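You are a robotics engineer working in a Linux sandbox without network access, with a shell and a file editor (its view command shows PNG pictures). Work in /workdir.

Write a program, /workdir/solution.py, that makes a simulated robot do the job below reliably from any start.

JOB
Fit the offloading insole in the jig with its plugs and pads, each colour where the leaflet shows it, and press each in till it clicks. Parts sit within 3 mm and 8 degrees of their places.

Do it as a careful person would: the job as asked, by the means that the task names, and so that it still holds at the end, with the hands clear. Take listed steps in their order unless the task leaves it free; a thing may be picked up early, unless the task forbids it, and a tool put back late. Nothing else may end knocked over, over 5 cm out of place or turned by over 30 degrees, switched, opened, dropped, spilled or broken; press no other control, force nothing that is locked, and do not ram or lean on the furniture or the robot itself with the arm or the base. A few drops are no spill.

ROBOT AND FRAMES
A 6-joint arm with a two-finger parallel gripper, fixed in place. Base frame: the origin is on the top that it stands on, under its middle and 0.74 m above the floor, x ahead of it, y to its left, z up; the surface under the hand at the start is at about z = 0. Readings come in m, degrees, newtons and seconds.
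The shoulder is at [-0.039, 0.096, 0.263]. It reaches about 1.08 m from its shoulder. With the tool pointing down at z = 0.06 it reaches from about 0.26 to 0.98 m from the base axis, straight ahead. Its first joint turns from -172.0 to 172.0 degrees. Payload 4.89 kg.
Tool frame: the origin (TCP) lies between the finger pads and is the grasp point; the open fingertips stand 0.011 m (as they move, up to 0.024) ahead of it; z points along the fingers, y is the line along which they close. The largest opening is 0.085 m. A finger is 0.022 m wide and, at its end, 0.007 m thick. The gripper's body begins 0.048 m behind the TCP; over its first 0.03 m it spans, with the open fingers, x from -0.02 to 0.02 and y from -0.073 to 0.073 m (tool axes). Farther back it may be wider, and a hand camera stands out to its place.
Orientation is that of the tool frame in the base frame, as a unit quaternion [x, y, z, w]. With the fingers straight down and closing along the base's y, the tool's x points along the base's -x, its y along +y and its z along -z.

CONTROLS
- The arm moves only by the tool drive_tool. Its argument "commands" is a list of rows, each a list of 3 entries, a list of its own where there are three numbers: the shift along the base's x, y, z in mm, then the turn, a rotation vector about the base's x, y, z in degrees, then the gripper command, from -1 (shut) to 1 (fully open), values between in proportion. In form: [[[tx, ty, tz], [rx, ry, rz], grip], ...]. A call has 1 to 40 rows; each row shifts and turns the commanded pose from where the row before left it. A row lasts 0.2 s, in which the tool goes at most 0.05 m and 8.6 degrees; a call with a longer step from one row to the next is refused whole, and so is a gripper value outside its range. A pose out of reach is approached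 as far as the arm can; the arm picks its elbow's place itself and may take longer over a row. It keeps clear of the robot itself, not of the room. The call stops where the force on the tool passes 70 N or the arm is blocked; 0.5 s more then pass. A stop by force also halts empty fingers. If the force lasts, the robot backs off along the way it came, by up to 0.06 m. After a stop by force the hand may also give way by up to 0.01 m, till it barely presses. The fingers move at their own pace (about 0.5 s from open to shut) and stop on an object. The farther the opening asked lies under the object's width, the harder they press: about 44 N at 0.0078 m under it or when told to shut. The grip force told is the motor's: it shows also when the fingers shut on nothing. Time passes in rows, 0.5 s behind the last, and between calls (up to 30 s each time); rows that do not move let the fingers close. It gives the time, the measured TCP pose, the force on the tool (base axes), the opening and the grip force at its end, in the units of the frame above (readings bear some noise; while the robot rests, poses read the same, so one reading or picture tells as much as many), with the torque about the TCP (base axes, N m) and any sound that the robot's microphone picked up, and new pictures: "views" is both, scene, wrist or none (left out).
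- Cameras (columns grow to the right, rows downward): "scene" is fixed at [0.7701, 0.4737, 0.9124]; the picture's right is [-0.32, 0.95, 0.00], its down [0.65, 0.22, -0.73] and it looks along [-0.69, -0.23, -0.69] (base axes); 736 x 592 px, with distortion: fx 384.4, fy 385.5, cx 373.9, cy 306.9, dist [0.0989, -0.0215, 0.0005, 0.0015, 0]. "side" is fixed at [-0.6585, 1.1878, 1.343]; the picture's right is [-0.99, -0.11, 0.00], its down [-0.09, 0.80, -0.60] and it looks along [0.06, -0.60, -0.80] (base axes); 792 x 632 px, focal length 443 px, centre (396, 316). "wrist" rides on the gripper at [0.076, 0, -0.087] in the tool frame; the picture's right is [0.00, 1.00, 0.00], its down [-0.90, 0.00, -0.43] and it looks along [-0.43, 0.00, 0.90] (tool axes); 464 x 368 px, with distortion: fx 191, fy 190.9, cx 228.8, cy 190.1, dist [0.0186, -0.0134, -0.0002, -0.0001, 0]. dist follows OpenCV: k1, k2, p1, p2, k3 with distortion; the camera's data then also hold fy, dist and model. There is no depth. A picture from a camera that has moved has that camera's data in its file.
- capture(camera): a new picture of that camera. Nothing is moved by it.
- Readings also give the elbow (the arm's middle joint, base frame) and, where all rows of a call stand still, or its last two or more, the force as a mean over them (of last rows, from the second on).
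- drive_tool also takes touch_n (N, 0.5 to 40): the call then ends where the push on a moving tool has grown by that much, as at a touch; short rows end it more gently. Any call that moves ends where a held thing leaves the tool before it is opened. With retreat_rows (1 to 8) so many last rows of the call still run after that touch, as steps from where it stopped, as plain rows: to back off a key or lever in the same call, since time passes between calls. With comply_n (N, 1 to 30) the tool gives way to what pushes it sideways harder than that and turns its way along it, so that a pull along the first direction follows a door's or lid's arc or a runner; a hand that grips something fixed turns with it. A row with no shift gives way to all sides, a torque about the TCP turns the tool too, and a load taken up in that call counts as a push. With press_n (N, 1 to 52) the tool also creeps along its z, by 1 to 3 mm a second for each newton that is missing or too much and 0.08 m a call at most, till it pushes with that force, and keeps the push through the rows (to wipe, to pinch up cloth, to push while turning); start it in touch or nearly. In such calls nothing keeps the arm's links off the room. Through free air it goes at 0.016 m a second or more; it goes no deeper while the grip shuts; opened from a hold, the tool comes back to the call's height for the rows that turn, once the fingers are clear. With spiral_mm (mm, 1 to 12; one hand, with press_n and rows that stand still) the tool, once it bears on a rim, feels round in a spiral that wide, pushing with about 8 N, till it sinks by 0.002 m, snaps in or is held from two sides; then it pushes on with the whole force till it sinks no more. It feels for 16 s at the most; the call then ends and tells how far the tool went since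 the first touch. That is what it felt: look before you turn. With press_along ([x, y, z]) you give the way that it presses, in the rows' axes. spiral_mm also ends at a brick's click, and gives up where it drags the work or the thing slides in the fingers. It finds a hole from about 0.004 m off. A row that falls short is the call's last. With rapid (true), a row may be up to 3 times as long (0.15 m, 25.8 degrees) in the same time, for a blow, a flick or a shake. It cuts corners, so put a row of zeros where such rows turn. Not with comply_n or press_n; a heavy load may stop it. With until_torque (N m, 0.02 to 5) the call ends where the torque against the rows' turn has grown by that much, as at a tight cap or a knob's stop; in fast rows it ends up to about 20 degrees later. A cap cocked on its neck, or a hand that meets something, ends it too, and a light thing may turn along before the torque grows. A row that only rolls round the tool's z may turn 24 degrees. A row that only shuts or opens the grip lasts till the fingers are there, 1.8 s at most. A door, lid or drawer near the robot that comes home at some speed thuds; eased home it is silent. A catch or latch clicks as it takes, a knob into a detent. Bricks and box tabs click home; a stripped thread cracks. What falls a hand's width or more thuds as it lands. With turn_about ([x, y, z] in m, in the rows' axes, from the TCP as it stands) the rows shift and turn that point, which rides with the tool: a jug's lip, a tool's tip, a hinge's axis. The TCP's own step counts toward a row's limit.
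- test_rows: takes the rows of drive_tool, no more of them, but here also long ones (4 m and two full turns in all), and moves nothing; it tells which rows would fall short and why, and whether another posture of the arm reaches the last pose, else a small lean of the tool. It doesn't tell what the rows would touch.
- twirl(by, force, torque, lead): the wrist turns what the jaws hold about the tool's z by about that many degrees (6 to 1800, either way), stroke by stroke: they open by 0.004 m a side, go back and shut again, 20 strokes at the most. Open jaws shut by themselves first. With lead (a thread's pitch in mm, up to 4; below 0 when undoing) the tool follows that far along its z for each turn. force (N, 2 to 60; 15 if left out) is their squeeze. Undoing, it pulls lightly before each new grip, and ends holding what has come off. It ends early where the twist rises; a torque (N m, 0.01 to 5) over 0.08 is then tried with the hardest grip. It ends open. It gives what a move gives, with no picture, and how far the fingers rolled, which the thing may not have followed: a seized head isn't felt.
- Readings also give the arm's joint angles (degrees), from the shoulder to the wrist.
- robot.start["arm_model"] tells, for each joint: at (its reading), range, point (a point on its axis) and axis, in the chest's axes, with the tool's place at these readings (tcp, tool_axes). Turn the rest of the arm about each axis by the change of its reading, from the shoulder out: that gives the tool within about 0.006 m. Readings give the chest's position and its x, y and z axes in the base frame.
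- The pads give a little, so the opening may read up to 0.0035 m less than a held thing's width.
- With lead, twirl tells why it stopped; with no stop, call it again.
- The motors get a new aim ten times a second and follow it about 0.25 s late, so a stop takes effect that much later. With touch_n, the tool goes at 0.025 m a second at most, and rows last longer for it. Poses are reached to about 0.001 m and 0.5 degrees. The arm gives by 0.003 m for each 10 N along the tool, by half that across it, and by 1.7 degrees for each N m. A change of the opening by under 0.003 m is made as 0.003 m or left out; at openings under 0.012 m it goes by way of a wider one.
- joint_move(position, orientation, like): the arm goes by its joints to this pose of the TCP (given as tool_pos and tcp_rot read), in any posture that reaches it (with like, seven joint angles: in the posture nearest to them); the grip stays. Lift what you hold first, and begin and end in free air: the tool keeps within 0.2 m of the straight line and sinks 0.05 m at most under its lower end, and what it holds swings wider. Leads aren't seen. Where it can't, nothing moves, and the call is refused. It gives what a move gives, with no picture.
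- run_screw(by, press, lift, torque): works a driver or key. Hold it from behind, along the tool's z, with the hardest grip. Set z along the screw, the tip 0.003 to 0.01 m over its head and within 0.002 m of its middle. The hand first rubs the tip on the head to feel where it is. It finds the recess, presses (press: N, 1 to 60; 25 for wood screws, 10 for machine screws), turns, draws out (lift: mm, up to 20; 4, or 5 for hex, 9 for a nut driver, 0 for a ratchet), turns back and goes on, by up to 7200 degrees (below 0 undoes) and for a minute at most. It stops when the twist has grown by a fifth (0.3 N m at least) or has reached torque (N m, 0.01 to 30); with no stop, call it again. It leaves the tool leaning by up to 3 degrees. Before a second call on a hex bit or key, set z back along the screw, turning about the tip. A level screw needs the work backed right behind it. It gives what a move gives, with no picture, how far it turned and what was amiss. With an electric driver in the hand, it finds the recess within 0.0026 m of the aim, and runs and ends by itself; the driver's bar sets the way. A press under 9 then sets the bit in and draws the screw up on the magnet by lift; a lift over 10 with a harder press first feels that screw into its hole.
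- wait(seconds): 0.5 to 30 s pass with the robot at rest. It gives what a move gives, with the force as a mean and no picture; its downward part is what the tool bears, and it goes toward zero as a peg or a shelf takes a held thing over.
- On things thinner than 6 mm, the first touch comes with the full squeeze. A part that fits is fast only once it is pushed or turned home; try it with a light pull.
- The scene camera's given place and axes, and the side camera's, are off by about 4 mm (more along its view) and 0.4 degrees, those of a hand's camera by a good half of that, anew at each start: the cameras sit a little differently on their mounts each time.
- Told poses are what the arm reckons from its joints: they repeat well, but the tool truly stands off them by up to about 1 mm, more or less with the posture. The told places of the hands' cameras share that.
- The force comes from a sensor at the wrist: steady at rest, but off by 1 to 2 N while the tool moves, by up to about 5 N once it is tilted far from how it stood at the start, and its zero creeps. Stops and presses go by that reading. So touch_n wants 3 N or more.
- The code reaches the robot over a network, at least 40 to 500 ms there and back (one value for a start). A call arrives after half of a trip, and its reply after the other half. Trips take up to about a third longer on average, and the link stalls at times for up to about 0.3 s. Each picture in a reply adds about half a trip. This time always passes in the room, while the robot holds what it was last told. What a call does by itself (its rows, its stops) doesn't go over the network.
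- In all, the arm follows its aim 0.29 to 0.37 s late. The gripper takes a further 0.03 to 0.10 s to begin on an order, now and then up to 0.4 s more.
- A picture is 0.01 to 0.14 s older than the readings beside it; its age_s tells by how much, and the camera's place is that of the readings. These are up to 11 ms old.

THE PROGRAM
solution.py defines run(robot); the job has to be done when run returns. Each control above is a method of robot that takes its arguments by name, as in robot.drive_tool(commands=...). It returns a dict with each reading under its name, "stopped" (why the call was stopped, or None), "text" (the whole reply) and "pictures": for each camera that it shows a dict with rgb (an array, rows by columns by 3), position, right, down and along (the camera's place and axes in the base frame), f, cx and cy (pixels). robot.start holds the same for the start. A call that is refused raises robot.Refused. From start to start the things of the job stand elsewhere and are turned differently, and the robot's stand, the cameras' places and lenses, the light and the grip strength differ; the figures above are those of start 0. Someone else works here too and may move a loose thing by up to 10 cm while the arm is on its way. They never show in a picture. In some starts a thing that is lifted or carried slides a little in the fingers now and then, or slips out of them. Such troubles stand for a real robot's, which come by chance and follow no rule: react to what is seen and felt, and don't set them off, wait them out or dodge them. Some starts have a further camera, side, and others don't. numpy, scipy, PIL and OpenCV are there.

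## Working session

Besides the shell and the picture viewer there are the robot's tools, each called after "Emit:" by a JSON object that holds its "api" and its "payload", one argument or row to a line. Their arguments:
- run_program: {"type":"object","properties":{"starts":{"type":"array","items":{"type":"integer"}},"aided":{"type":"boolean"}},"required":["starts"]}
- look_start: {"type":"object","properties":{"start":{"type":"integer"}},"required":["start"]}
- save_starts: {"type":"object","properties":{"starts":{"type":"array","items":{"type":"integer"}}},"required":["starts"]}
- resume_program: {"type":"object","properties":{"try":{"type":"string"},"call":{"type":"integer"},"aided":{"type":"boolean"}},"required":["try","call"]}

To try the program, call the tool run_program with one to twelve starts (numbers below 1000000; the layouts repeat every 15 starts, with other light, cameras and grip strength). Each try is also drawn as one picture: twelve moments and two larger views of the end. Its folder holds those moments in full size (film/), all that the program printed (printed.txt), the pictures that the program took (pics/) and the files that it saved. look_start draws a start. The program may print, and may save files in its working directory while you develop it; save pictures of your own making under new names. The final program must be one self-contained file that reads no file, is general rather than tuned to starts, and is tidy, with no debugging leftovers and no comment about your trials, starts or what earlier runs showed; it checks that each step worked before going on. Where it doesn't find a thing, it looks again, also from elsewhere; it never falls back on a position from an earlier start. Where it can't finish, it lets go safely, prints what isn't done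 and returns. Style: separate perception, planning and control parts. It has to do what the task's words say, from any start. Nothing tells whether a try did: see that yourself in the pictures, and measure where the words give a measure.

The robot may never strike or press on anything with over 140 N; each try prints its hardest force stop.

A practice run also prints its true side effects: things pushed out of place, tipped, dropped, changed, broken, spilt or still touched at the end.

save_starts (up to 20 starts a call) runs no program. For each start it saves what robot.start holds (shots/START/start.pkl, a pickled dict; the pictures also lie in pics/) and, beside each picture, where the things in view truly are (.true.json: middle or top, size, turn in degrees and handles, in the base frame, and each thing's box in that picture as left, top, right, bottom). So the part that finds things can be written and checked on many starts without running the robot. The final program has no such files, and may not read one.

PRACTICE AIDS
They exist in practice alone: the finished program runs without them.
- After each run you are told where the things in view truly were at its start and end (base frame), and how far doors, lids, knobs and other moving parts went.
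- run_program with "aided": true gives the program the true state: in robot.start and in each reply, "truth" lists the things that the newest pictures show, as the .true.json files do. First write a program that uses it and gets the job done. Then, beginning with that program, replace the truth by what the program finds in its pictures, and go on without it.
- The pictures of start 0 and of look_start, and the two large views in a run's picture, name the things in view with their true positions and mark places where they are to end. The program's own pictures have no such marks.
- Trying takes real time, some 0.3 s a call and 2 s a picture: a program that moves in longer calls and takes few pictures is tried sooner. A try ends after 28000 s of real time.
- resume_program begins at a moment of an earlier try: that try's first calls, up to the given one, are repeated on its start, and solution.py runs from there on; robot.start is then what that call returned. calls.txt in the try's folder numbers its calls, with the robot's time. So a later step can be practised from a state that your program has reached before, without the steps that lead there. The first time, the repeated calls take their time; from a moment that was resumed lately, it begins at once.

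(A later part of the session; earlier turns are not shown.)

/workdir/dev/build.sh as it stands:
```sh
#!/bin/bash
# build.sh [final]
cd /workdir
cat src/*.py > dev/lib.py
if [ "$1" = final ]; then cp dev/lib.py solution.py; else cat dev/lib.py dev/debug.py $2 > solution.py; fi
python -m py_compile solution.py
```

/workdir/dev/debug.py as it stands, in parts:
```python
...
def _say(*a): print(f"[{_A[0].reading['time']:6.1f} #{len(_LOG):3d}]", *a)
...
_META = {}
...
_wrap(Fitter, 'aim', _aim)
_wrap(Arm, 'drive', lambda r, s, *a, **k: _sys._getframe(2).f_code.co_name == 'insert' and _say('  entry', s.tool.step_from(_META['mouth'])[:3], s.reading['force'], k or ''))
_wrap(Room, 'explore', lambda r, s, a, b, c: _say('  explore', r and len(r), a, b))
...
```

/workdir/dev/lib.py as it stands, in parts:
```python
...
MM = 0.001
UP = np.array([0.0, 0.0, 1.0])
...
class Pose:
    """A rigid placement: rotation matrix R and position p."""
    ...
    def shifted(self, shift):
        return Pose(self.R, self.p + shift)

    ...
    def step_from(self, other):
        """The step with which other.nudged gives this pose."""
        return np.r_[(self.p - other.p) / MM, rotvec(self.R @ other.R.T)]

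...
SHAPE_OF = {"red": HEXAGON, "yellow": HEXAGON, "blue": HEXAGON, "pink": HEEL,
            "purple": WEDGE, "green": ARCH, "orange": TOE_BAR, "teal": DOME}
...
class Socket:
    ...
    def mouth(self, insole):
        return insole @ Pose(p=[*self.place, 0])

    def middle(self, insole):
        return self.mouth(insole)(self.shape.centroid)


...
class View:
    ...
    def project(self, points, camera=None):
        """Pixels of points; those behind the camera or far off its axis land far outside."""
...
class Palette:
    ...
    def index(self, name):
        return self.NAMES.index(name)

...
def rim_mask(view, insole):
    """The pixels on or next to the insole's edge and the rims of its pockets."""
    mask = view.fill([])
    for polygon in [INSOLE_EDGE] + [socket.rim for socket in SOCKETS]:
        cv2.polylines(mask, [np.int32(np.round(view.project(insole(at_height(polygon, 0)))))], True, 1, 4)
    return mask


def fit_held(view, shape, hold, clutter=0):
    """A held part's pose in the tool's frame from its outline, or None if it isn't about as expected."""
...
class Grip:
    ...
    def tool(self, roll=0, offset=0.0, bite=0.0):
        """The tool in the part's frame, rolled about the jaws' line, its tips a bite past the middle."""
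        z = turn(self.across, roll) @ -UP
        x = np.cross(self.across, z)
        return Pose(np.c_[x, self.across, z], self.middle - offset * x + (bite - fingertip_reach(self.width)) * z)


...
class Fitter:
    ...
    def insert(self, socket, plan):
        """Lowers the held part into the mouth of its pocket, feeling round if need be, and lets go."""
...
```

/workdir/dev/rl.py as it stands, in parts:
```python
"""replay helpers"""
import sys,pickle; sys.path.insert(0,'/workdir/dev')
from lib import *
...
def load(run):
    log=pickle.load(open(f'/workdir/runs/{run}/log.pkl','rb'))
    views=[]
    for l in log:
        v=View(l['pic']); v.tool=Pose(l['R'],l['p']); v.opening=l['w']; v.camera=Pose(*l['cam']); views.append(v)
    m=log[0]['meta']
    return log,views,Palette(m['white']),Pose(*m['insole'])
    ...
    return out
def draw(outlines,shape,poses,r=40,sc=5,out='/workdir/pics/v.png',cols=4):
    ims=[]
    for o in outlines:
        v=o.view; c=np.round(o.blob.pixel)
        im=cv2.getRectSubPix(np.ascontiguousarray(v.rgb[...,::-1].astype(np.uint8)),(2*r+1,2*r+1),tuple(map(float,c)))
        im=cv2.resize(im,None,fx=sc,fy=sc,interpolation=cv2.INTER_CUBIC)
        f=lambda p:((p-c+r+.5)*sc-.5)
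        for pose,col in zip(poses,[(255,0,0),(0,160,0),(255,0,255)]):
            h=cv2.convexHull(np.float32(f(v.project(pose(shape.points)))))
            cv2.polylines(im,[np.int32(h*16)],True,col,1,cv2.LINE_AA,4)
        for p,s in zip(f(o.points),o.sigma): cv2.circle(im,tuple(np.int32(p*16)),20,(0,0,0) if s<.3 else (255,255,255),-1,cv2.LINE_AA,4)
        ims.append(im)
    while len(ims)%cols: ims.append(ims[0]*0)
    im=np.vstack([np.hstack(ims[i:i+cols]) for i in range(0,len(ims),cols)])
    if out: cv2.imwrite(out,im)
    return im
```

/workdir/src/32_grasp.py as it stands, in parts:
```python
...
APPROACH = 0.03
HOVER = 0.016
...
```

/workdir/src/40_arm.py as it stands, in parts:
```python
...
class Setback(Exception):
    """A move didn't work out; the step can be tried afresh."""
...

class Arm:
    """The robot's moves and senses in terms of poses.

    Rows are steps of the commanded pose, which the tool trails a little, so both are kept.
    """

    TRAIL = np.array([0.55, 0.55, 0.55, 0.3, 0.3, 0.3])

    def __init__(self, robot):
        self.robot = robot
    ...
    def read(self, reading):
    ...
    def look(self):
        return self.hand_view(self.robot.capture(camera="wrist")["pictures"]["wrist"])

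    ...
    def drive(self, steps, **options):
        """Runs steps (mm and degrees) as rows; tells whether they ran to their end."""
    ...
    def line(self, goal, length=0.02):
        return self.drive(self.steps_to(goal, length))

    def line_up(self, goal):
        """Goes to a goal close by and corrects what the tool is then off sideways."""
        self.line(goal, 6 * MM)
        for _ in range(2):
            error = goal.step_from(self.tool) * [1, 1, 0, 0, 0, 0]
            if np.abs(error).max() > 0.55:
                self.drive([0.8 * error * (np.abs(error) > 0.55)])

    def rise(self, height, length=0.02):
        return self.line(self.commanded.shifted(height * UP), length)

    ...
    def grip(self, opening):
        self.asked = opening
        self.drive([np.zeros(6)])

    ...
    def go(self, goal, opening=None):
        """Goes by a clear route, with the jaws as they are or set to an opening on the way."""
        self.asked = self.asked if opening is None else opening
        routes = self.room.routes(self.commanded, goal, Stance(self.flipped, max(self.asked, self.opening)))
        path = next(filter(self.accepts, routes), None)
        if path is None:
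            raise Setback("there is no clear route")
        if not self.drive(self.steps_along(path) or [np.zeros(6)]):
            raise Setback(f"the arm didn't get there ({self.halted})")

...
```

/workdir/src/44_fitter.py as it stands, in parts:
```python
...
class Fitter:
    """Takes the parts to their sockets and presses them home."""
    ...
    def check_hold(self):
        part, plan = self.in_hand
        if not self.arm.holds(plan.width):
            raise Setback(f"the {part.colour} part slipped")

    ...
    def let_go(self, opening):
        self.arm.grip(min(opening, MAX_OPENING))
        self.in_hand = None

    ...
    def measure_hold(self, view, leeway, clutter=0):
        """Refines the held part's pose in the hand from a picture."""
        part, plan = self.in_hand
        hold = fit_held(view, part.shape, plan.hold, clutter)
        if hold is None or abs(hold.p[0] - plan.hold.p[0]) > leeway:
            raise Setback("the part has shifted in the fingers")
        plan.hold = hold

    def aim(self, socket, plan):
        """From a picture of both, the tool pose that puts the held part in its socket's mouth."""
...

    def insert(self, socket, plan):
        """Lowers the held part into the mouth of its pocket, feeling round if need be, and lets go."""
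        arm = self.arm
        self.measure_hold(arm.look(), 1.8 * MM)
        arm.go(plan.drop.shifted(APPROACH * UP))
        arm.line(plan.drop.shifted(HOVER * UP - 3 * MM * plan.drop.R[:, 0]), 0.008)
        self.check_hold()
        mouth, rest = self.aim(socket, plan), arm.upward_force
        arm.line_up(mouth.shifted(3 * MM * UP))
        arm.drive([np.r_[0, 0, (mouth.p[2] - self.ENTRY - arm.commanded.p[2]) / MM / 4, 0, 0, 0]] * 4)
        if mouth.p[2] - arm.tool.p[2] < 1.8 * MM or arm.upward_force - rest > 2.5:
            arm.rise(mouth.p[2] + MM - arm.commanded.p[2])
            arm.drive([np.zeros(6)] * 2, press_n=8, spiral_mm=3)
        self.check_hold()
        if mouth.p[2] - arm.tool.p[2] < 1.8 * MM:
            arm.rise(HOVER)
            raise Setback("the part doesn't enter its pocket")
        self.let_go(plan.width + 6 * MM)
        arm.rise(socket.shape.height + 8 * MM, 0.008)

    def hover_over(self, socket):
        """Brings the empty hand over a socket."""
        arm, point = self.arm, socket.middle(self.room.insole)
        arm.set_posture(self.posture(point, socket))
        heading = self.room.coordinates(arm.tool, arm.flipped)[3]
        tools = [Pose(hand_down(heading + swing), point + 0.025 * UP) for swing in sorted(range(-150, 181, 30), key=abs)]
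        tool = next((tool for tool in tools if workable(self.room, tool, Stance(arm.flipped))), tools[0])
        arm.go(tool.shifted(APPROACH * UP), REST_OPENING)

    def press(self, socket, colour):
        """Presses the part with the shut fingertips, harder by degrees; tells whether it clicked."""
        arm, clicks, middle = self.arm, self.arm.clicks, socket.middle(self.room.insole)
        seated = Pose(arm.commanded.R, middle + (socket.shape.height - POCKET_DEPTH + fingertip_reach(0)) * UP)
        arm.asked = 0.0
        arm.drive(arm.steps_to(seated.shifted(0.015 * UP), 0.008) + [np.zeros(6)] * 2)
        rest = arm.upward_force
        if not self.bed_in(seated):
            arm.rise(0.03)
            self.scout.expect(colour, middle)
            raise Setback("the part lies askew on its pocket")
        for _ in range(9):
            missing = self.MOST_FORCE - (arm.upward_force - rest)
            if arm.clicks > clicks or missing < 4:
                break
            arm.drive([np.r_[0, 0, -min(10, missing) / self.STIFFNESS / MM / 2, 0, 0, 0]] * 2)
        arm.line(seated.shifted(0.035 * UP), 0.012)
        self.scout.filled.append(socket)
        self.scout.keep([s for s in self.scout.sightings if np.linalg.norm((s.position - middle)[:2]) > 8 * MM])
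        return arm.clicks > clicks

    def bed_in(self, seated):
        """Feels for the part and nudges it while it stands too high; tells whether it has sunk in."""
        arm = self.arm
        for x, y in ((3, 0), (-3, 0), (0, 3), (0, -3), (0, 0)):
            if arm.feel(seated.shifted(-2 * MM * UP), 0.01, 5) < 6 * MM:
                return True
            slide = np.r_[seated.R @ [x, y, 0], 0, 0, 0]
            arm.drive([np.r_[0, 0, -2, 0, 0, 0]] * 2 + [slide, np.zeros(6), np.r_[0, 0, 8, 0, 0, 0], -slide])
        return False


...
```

```bash
cd /workdir && cut -c1-230 runs/014_start4/printed.txt | grep -v "way up" | head -130
```

```text
[   0.0 #  0] search 0.73 [ 0.48 -0.22  0.02] 180
[   3.6 #  1] search 0.69 [ 0.48 -0.22  0.02] 180
[  22.3 #  5] calibrate [-3.89  1.57 -1.64  0.27 -0.08  0.01] [ 479.96 -220.74   22.96] 179.72
[  22.3 #  5] white [215.09 205.28 189.27]
[  27.0 #  6] leaflet None
[  28.3 #  7] leaflet None
[  29.6 #  8] leaflet (array([ 454.96, -442.14,    0.  ]), np.float64(178.8))
[  29.6 #  8] colours ['red', 'red', 'yellow', 'blue', 'blue', 'yellow']
[  42.9 # 12] sightings purple(0.186,-0.392)d0.0 teal(0.286,-0.347)d0.1 red(0.063,-0.263)d0.0 yellow(0.199,-0.185)d0.2 blue(0.144,-0.265)d0.3 yellow(0.626,-0.207)d2.6 blue(0.726,-0.207)d0.4 red(0.873,-0.231)d0.0 yellow(0.946,-0.37
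[  42.9 # 12] flip to True
[  71.0 # 15]   explore None [ -0.01  -0.28   0.06 140.25  19.18  23.07] [  0.12  -0.31   0.05  -9.82  -7.68 -44.34]
[  74.7 # 16] fit red [  63.31 -262.58   13.44] yaw -121.1 tilt 0.0 misfit 0.78 low 7.9
[  74.7 # 16]   no direct plan
[  74.7 # 16]   move [  64.19 -264.17   35.97] lean 20 dip -20 head -61 -> [ 230.58 -281.09   36.04] lean 20 dip -20 head -61 w 14.0 open 24.0 flipped True hold [-6.   0.  21.8] result tilt 0
[  91.2 # 16]   grip asked 7.0 reads 14.0 force 31
[ 118.3 # 20] fit red [ 230.11 -279.81   13.57] yaw 0.2 tilt 0.0 misfit 0.36 low 8.1
[ 139.7 # 21]   grip asked 7.0 reads 14.0 force 31
[ 141.0 # 21]   STOP stopped in row 3: the held thing left the tool; the commanded pose is now the measured one [0.2294, -0.28, 0.0672] [-83.0, 26.9, 0.0, 121.2, -32.0, -90.0, -83.3]
big toe: the red part slipped; trying again
[ 152.4 # 25] fit red [ 228.58 -282.49   13.59] yaw -120.6 tilt 0.0 misfit 0.56 low 8.1
[ 174.3 # 27]   grip asked 7.0 reads 14.0 force 30
[ 175.7 # 28]   held [ 0.01 -0.28  0.07 -0.   -0.02  0.07]
[ 179.5 # 29]   insole [ 0.37 -0.32  0.17 -0.01  0.    0.01] share 0.87
[ 179.5 # 29]   held [-0.43 -0.06 -0.02 -0.    0.   -0.08]
[ 185.2 # 29]   entry [-0.31 -0.35 -1.24] [-1.4, 1.5, 3.7] 
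[ 192.5 # 29]   entry [-1.11 -0.35 -5.44] [0.8, 0.8, 1.1] {'press_n': 8, 'spiral_mm': 3}
[ 199.6 # 29]   feel in bed_in short 3.3 [-0.2, 0.8, 1.1]
[ 202.9 # 29]    ['heard: snap'] [0.8, 0.5, 23.3] z 48.2
big toe: the red part clicked in
[ 204.4 # 29] flip to False
[ 225.2 # 33] fit red [ 872.25 -231.53   13.41] yaw 173.7 tilt 0.0 misfit 0.52 low 7.9
[ 266.2 # 37]   grip asked 7.0 reads 14.0 force 30
[ 267.5 # 38]   held [ 0.28 -0.31  0.06 -0.01 -0.02  0.12]
[ 272.2 # 39]   insole [-0.5  -0.37  0.2  -0.02 -0.02 -0.04] share 0.87
[ 272.2 # 39]   held [ 0.16  0.    0.02  0.   -0.02 -0.12]
[ 275.2 # 39]   entry [-0.04 -0.28 -2.74] [0.6, 0.7, 0.0] 
[ 281.8 # 39]   feel in bed_in short 3.5 [0.3, 1.1, 0.7]
[ 285.1 # 39]    ['heard: snap'] [-4.2, 6.3, 24.1] z 48.1
first ball: the red part clicked in
[ 286.6 # 39] flip to True
[ 308.5 # 43] fit yellow [ 198.14 -184.71   13.94] yaw 99.2 tilt 0.0 misfit 1.50 low 8.4
[ 327.8 # 45]   grip asked 7.0 reads 14.0 force 30
[ 329.1 # 46]   held [ 0.26 -0.16  0.07 -0.   -0.02 -0.25]
[ 332.7 # 47]   insole [ 0.13 -0.23  0.18 -0.    0.03 -0.04] share 0.86
[ 332.7 # 47]   held [ 0.16 -0.07  0.03 -0.   -0.02 -0.18]
[ 335.7 # 47]   entry [ 0.08 -0.22 -3.24] [0.0, 0.6, 1.5] 
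[ 342.5 # 47]   feel in bed_in short 3.4 [0.4, 0.7, 0.7]
[ 345.8 # 47]    ['heard: snap'] [0.0, 1.3, 22.0] z 47.9
second ball: the yellow part clicked in
[ 347.3 # 47] flip to False
[ 377.5 # 51] fit yellow [ 945.64 -371.33   13.38] yaw 41.4 tilt 0.0 misfit 1.01 low 7.9
[ 380.2 # 52]   no direct plan
[ 380.2 # 52]   move [ 942.05 -370.12   34.85] lean 10 dip 10 head -19 -> [ 726.11 -280.7    34.87] lean 10 dip 10 head -19 w 14.0 open 24.0 flipped False hold [-0.   0.  21.8] result tilt 0
[ 388.6 # 52]   grip asked 7.0 reads 14.0 force 30
[ 409.9 # 56] fit yellow [ 730.17 -282.09   13.52] yaw 42.6 tilt 0.0 misfit 1.22 low 8.0
[ 435.4 # 59]   grip asked 7.0 reads 14.0 force 31
[ 436.9 # 60]   held [-1.69 -0.32  0.05 -0.   -0.   -0.18]
[ 440.7 # 61]   insole [-0.4  -0.2   0.44 -0.02  0.07 -0.05] share 0.91
[ 440.7 # 61]   held [ 1.33 -0.1   0.06 -0.   -0.03 -0.54]
fifth ball: the part has shifted in the fingers; trying again
[ 447.0 # 61]   feel in put_down short 4.1 [0.8, 1.4, 0.8]
[ 463.7 # 65] fit yellow [ 430.21 -361.16    5.4 ] yaw -1.6 tilt 0.0 misfit 0.43 low -0.1
[ 478.7 # 66]   grip asked 7.0 reads 14.0 force 31
[ 480.2 # 67]   held [-0.39 -0.17  0.05 -0.   -0.01  0.33]
[ 483.4 # 68]   insole [-0.62 -0.22  0.22 -0.02  0.06 -0.07] share 0.90
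[ 483.4 # 68]   held [ 0.34 -0.18 -0.02  0.   -0.02 -0.99]
[ 486.5 # 68]   entry [-0.02 -0.12 -3.16] [0.6, 1.0, 0.7] 
[ 493.5 # 68]   feel in bed_in short 3.5 [1.1, 1.1, 0.9]
[ 495.7 # 68]    ['heard: snap'] [-2.0, 4.5, 16.0] z 48.5
fifth ball: the yellow part clicked in
[ 497.2 # 68] flip to True
third ball: the blue part isn't where it was; trying again
[ 515.1 # 71]   explore 2 [ 0.2  -0.31  0.05 49.9  11.47 -9.66] [ 0.06 -0.26  0.06 79.6  29.51 -5.42]
[ 523.7 # 73] fit blue [ 113.31 -316.17   13.53] yaw 109.6 tilt 0.0 misfit 0.31 low 8.0
[ 538.3 # 74]   grip asked 7.0 reads 14.0 force 30
[ 539.8 # 75]   held [-0.49 -0.15  0.07 -0.   -0.01  0.32]
[ 545.3 # 76]   insole [-0.26 -0.54  0.15  0.01  0.01 -0.07] share 0.82
[ 545.3 # 76]   held [ 0.57 -0.15  0.01 -0.   -0.02  0.83]
[ 548.3 # 76]   entry [-0.13 -0.31 -3.17] [0.7, 1.0, 0.8] 
[ 555.0 # 76]   feel in bed_in short 3.2 [0.9, 0.6, 1.5]
[ 557.2 # 76]    ['heard: snap'] [1.2, 1.2, 14.8] z 48.1
third ball: the blue part clicked in
[ 558.8 # 76] flip to False
[ 575.8 # 80] fit blue [ 725.47 -207.38   13.47] yaw -100.2 tilt 0.0 misfit 0.41 low 8.0
[ 584.3 # 80]   grip asked 7.0 reads 14.0 force 30
[ 585.5 # 81]   held [-0.14 -0.25  0.07 -0.   -0.02 -0.  ]
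[ 589.3 # 82]   insole [-0.03 -0.61  0.14 -0.01  0.03 -0.01] share 0.88
[ 589.3 # 82]   held [ 1.76 -0.09  0.07  0.   -0.04 -1.04]
fourth ball: the part has shifted in the fingers; trying again
[ 595.8 # 82]   feel in put_down short 4.7 [1.2, 1.8, 1.2]
[ 608.8 # 86] fit blue [ 429.04 -360.89    5.57] yaw 29.4 tilt 0.0 misfit 0.33 low 0.1
[ 633.7 # 88]   grip asked 7.0 reads 14.0 force 31
[ 635.0 # 89]   held [ 1.03 -0.15  0.06 -0.   -0.02  0.15]
[ 638.2 # 90]   insole [-0.06 -0.62 -0.01 -0.    0.04 -0.03] share 0.90
[ 638.2 # 90]   held [ 0.65 -0.18  0.05 -0.   -0.03 -0.17]
[ 641.2 # 90]   entry [ 0.79 -0.18 -2.31] [0.9, 1.6, 0.5] 
[ 647.9 # 90]   feel in bed_in short 3.4 [1.2, 0.9, 0.9]
[ 651.2 # 90]    ['heard: snap'] [-1.1, 3.1, 24.1] z 48.2
fourth ball: the blue part clicked in
[ 674.2 # 94] fit pink [ 871.01 -282.83   13.51] yaw -119.8 tilt 0.0 misfit 0.37 low 8.0
[ 687.4 # 95]   grip asked 28.7 reads 36.0 force 30
[ 688.9 # 96]   held [-0.19 -0.42  0.13  0.    0.16  0.65]
[ 692.7 # 97]   insole [-0.05  0.53  0.15  0.01 -0.05 -0.23] share 0.93
[ 692.7 # 97]   held [ 0.78  0.04 -0.14  0.   -0.41  0.49]
[ 697.6 # 97]   entry [ 0.52 -0.52 -3.84] [-0.8, 1.2, 0.2] 
[ 704.3 # 97]   feel in bed_in short 3.4 [1.4, 1.1, 0.9]
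[ 711.0 # 97]    ['heard: snap'] [-10.1, 8.3, 44.2] z 47.8
heel: the pink part clicked in
[ 729.1 #101] fit purple [ 184.82 -388.16   13.5 ] yaw 118.8 tilt 0.0 misfit 0.74 low 8.0
[ 739.8 #101]   grip asked 11.7 reads 18.0 force 30
[ 741.3 #102]   held [-0.04  0.48  0.04  0.01  0.88  1.36]
[ 745.9 #103]   insole [ 0.36  0.01  0.41 -0.01  0.04 -0.24] share 0.85
[ 745.9 #103]   held [ 0.09  0.05 -0.05 -0.   -0.16 -0.15]
[ 748.9 #103]   entry [ 0.17 -0.02 -3.2 ] [1.1, 1.6, 0.3] 
[ 756.7 #103]   feel in bed_in short 3.2 [1.0, 2.1, 1.6]
[ 758.9 #103]    ['heard: snap'] [-2.8, 3.5, 14.8] z 50.2
side wedge: the purple part clicked in
[ 777.4 #107] fit green [ 833.21 -408.39   11.77] yaw -21.3 tilt 21.4 misfit 0.44 low 0.1
[ 777.4 #107]   move [ 835.4  -411.01   29.14] lean 12 dip -11 head -96 -> [ 730.94 -328.01   30.7 ] lean 10 dip 10 head -96 w 55.6 open 65.6 flipped False hold [-0.98 -1.13 17.63] result tilt 0
[ 787.6 #107]   grip asked 48.6 reads 55.6 force 30
[ 794.9 #107]   feel in put_down short 1.7 [1.8, 1.4, 0.8]
[ 805.7 #111] fit green [ 729.91 -331.35   13.45] yaw -21.6 tilt 0.0 misfit 0.46 low 8.0
[ 813.0 #111]   grip asked 16.6 reads 23.6 force 30
[ 814.5 #112]   held [-0.59 -0.37  0.4  -0.05  0.8   0.61]
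[ 822.1 #113]   insole [ 0.5  -0.14  0.3   0.   -0.02 -0.17] share 0.85
[ 822.1 #113]   held [ 0.51  0.07 -0.08  0.03 -0.48 -0.46]
[ 826.0 #113]   entry [ 0.13 -0.35 -1.99] [-1.2, 1.8, 4.2] 
[ 844.8 #113]   entry [-1.07  0.25 -4.99] [1.8, -0.7, 6.2] {'press_n': 8, 'spiral_mm': 3}
[ 852.2 #113]   feel in bed_in short 3.3 [1.0, 1.0, 1.5]
[ 857.8 #113]    ['heard: snap'] [-6.6, 7.5, 37.7] z 54.2
```

```bash
cd /workdir && cat dev/zoom.py dev/rl.py; cat > dev/held.py <<'EOF'
import sys; sys.path.insert(0,'/workdir/dev')
from rl import *
import lib, cv2, numpy as np
from lib import *
run=sys.argv[1]; items=eval(sys.argv[2])
log,views,palette,insole=load(run)
tiles=[]
for i,col in items:
    v=views[i]; sh=SHAPE_OF[col]; h=Pose(*log[i]['hold'])
    c=v.project((v.tool@h)(sh.centre)); r=int(28+sh.radius*2200); S=420//(2*r)+1
    x0,y0=int(c[0]-r),int(c[1]-r)
    img=np.pad(v.rgb,((99,99),(99,99),(0,0)))[y0+99:y0+99+2*r,x0+99:x0+99+2*r]
    img=cv2.resize((255*(img/255)**.7).astype(np.uint8),None,fx=S,fy=S,interpolation=cv2.INTER_CUBIC)
    raw=img.copy()
    clutter=rim_mask(v,insole) if log[i]['tag']=='aim' else 0
    f=fit_held(v,sh,h,clutter)
    for pose,colr in ((h,(0,255,0)),(f,(255,0,255))):
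        if pose is None: continue
        hull=cv2.convexHull(np.float32(v.project((v.tool@pose)(sh.points))))[:,0]
        cv2.polylines(img,[np.int32(((hull-[x0,y0]+.5)*S-.5)*16)],True,colr,1,cv2.LINE_AA,4)
    cv2.putText(img,f"{i} {log[i]['tag']} {np.round(f.step_from(h),1) if f else None}",(2,12),0,.4,(255,255,255),1)
    tiles.append(np.vstack([cv2.resize(raw,(380,380)),cv2.resize(img,(380,380))]))
cv2.imwrite('/workdir/pics/v.png',np.hstack(tiles)[...,::-1])
EOF
python dev/held.py runs/014_start0 "[(57,'blue'),(58,'blue'),(117,'teal'),(118,'teal')]" && cp pics/v.png pics/v1.png; python dev/held.py runs/014_start4 "[(59,'yellow'),(60,'yellow'),(80,'blue'),(81,'blue')]"
```

```text
import pickle,sys,cv2,numpy as np
log=pickle.load(open(sys.argv[1]+'/log.pkl','rb'))
items=eval(sys.argv[2]); r=int(sys.argv[3]); sc=int(sys.argv[4]); cols=int(sys.argv[5]); gam=float(sys.argv[6]) if len(sys.argv)>6 else 1
ims=[]
for i,x,y in items:
    im=log[i]['pic']['rgb'][...,::-1]
    im=cv2.getRectSubPix(np.ascontiguousarray(im),(2*r+1,2*r+1),(x,y))
    im=(255*(im/255.)**gam).astype(np.uint8)
    im=cv2.resize(im,None,fx=sc,fy=sc,interpolation=cv2.INTER_CUBIC)
    cv2.putText(im,f"{i} {log[i]['tag']}",(3,14),0,0.5,(0,0,255),1); ims.append(im)
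while len(ims)%cols: ims.append(ims[0]*0)
cv2.imwrite('pics/v.png',np.vstack([np.hstack(ims[i:i+cols]) for i in range(0,len(ims),cols)]))
"""replay helpers"""
import sys,pickle; sys.path.insert(0,'/workdir/dev')
from lib import *
np.set_printoptions(precision=2, suppress=True, linewidth=200)
def load(run):
    log=pickle.load(open(f'/workdir/runs/{run}/log.pkl','rb'))
    views=[]
    for l in log:
        v=View(l['pic']); v.tool=Pose(l['R'],l['p']); v.opening=l['w']; v.camera=Pose(*l['cam']); views.append(v)
    m=log[0]['meta']
    return log,views,Palette(m['white']),Pose(*m['insole'])
def outlines_of(views,pal,colour,near):
    out=[]
    for v in views:
        px=v.project(np.array(near))
        bl=[b for b in find_blobs(v,pal,colour,v.hand_mask(),20)]
        b=min(bl,key=lambda b:np.linalg.norm(b.pixel-px))
        out.append(Outline(b,v.hand_mask()))
    return out
def draw(outlines,shape,poses,r=40,sc=5,out='/workdir/pics/v.png',cols=4):
    ims=[]
    for o in outlines:
        v=o.view; c=np.round(o.blob.pixel)
        im=cv2.getRectSubPix(np.ascontiguousarray(v.rgb[...,::-1].astype(np.uint8)),(2*r+1,2*r+1),tuple(map(float,c)))
        im=cv2.resize(im,None,fx=sc,fy=sc,interpolation=cv2.INTER_CUBIC)
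        f=lambda p:((p-c+r+.5)*sc-.5)
        for pose,col in zip(poses,[(255,0,0),(0,160,0),(255,0,255)]):
            h=cv2.convexHull(np.float32(f(v.project(pose(shape.points)))))
            cv2.polylines(im,[np.int32(h*16)],True,col,1,cv2.LINE_AA,4)
        for p,s in zip(f(o.points),o.sigma): cv2.circle(im,tuple(np.int32(p*16)),20,(0,0,0) if s<.3 else (255,255,255),-1,cv2.LINE_AA,4)
        ims.append(im)
    while len(ims)%cols: ims.append(ims[0]*0)
    im=np.vstack([np.hstack(ims[i:i+cols]) for i in range(0,len(ims),cols)])
    if out: cv2.imwrite(out,im)
    return imTraceback (most recent call last):
  File "/workdir/dev/held.py", line 6, in <module>
    log,views,palette,insole=load(run)
                             ~~~~^^^^^
  File "/workdir/dev/rl.py", line 6, in load
    log=pickle.load(open(f'/workdir/runs/{run}/log.pkl','rb'))
                    ~~~~^^^^^^^^^^^^^^^^^^^^^^^^^^^^^^^^^^^^^
FileNotFoundError: [Errno 2] No such file or directory: '/workdir/runs/runs/014_start0/log.pkl'
Traceback (most recent call last):
  File "/workdir/dev/held.py", line 6, in <module>
    log,views,palette,insole=load(run)
                             ~~~~^^^^^
  File "/workdir/dev/rl.py", line 6, in load
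    log=pickle.load(open(f'/workdir/runs/{run}/log.pkl','rb'))
                    ~~~~^^^^^^^^^^^^^^^^^^^^^^^^^^^^^^^^^^^^^
FileNotFoundError: [Errno 2] No such file or directory: '/workdir/runs/runs/014_start4/log.pkl'
```

```bash
cd /workdir && python dev/held.py 014_start0 "[(57,'blue'),(58,'blue'),(117,'teal'),(118,'teal')]" && cp pics/v.png pics/v1.png; python dev/held.py 014_start4 "[(59,'yellow'),(60,'yellow'),(80,'blue'),(81,'blue')]"
```

```text
(no output)
```

View /workdir/pics/v1.png

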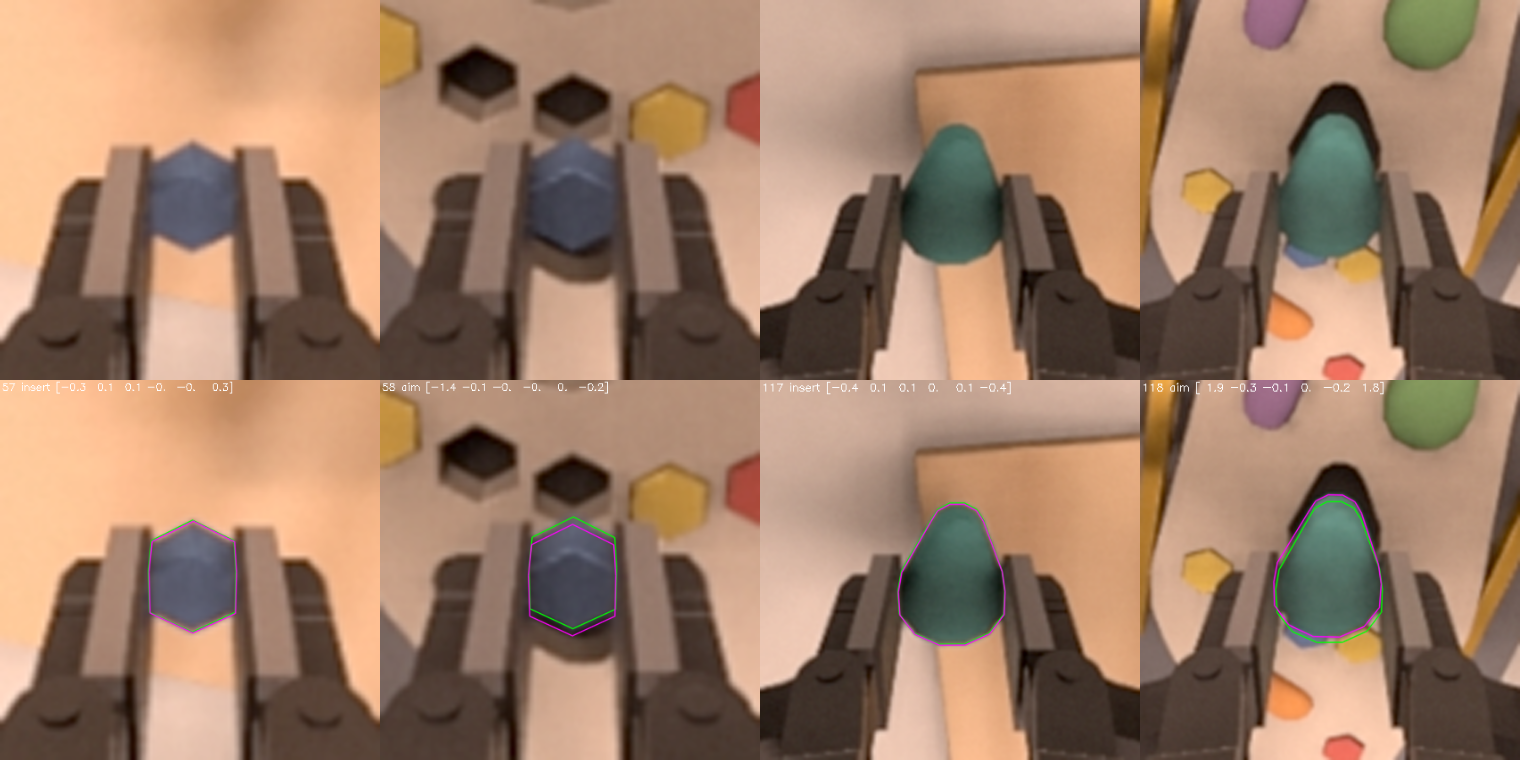

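View /workdir/pics/v.png

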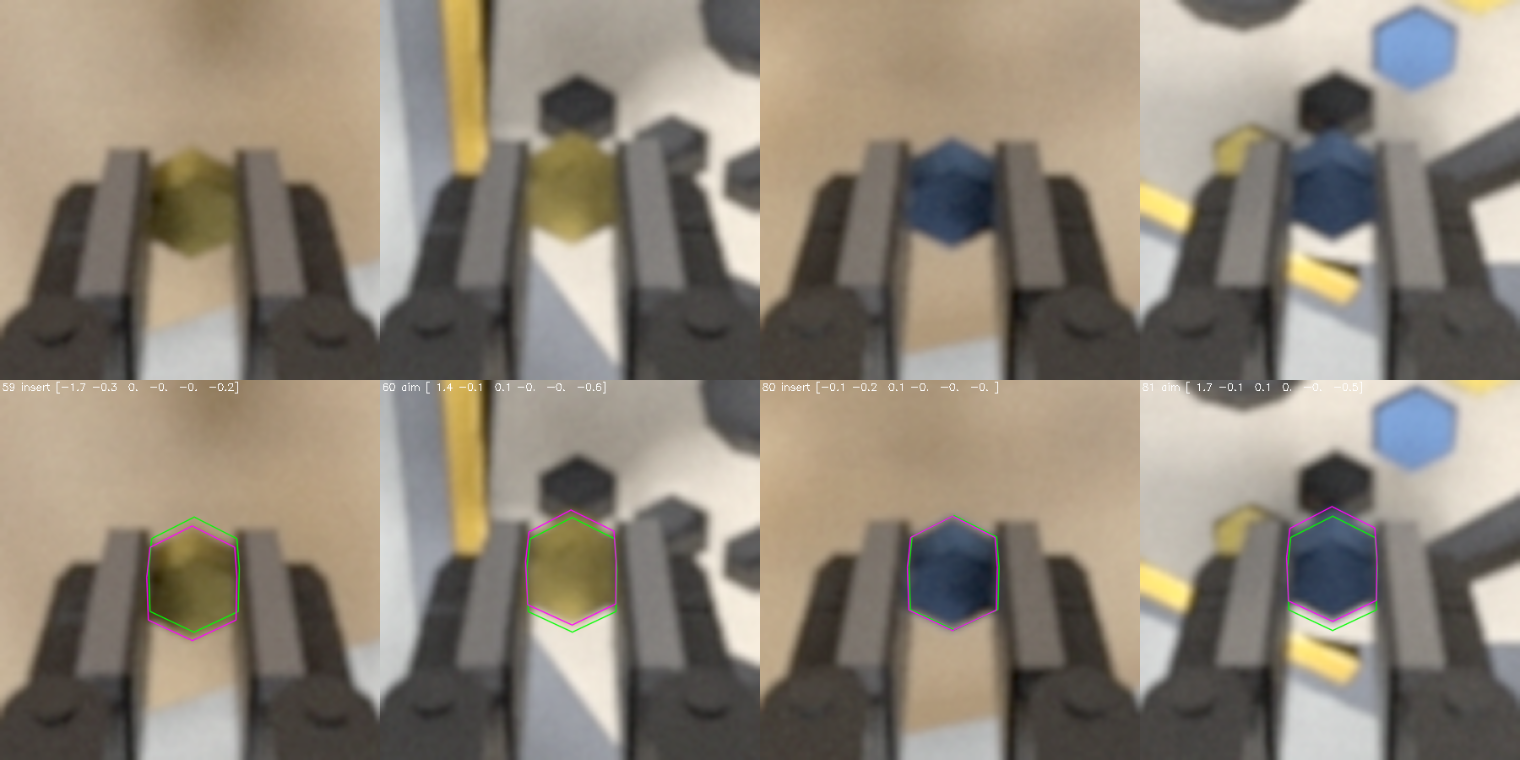

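```bash
cd /workdir && python - <<'EOF'
import re
p='src/44_fitter.py'; s=open(p).read()
old=s[s.index('    def insert(self, socket, plan):'):s.index('    def hover_over')]
new='''    def insert(self, socket, plan):
        """Brings the held part into the mouth of its pocket and lets go."""
        arm = self.arm
        self.measure_hold(arm.look(), 1.8 * MM)
        arm.go(plan.drop.shifted(APPROACH * UP))
        arm.line(plan.drop.shifted(HOVER * UP - 3 * MM * plan.drop.R[:, 0]), 0.008)
        self.check_hold()
        if not self.enter(self.aim(socket, plan)):
            arm.rise(HOVER, 4 * MM)
            raise Setback("the part doesn't enter its pocket")
        self.let_go(plan.width + 6 * MM)
        arm.rise(socket.shape.height + 8 * MM, 0.008)

    def enter(self, mouth):
        """Lowers the part past the rim, circling while it bears on it; tells whether it is in."""
        arm, rest = self.arm, self.arm.upward_force
        arm.line_up(mouth.shifted(3 * MM * UP))
        arm.drive([lift((mouth.p[2] - self.ENTRY - arm.commanded.p[2]) / 4)] * 4)
        for radius in (1.3, 1.9, 2.6, None):
            self.check_hold()
            load = arm.upward_force - rest
            if mouth.p[2] - arm.tool.p[2] > 1.8 * MM and load < 2.5:
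                return True
            if radius:
                ease = lift(max(0.0, load - 5) / self.STIFFNESS)
                arm.drive([ease, *circling(radius), -ease, lift(0)])
        return False

'''
s=s.replace(old,new)
s=s.replace("arm.drive([np.r_[0, 0, -min(10, missing) / self.STIFFNESS / MM / 2, 0, 0, 0]] * 2)","arm.drive([lift(-min(10, missing) / self.STIFFNESS / 2)] * 2)")
s=s.replace("arm.drive([np.r_[0, 0, -2, 0, 0, 0]] * 2 + [slide, np.zeros(6), np.r_[0, 0, 8, 0, 0, 0], -slide])","arm.drive([lift(-2 * MM)] * 2 + [slide, lift(0), lift(8 * MM), -slide])")
s=s.replace("+ [np.zeros(6)] * 2)\n        rest","+ [lift(0)] * 2)\n        rest")
open(p,'w').write(s)
p='src/40_arm.py'; s=open(p).read()
s=s.replace('''class Arm:
''','''def lift(height):
    """A step straight up."""
    return np.r_[0, 0, height / MM, 0, 0, 0]


def circling(radius):
    """Steps out to a level circle (mm), round it with a slight twisting, and back to its middle."""
    a = np.radians(np.arange(0, 406, 45))
    points = radius * np.c_[np.cos(a), np.sin(a), np.zeros((len(a), 3)), 0.6 * np.sin(2 * a)]
    return list(np.diff(np.pad(points, ((1, 1), (0, 0))), axis=0))


class Arm:
''',1)
s=s.replace("self.drive([np.zeros(6)])","self.drive([lift(0)])").replace("or [np.zeros(6)])","or [lift(0)])")
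open(p,'w').write(s)
p='dev/debug.py'; s=open(p).read()
s=s.replace("== 'insert' and _say('  entry', s.tool.step_from(_META['mouth'])[:3], s.reading['force'], k or ''))","== 'enter' and _say('  entry', len(a[0]), s.tool.step_from(_META['mouth'])[[0,1,2,5]], s.reading['force'], s.reading['ft_torque']))")
open(p,'w').write(s)
EOF
dev/build.sh
```

```text
(no output)
```

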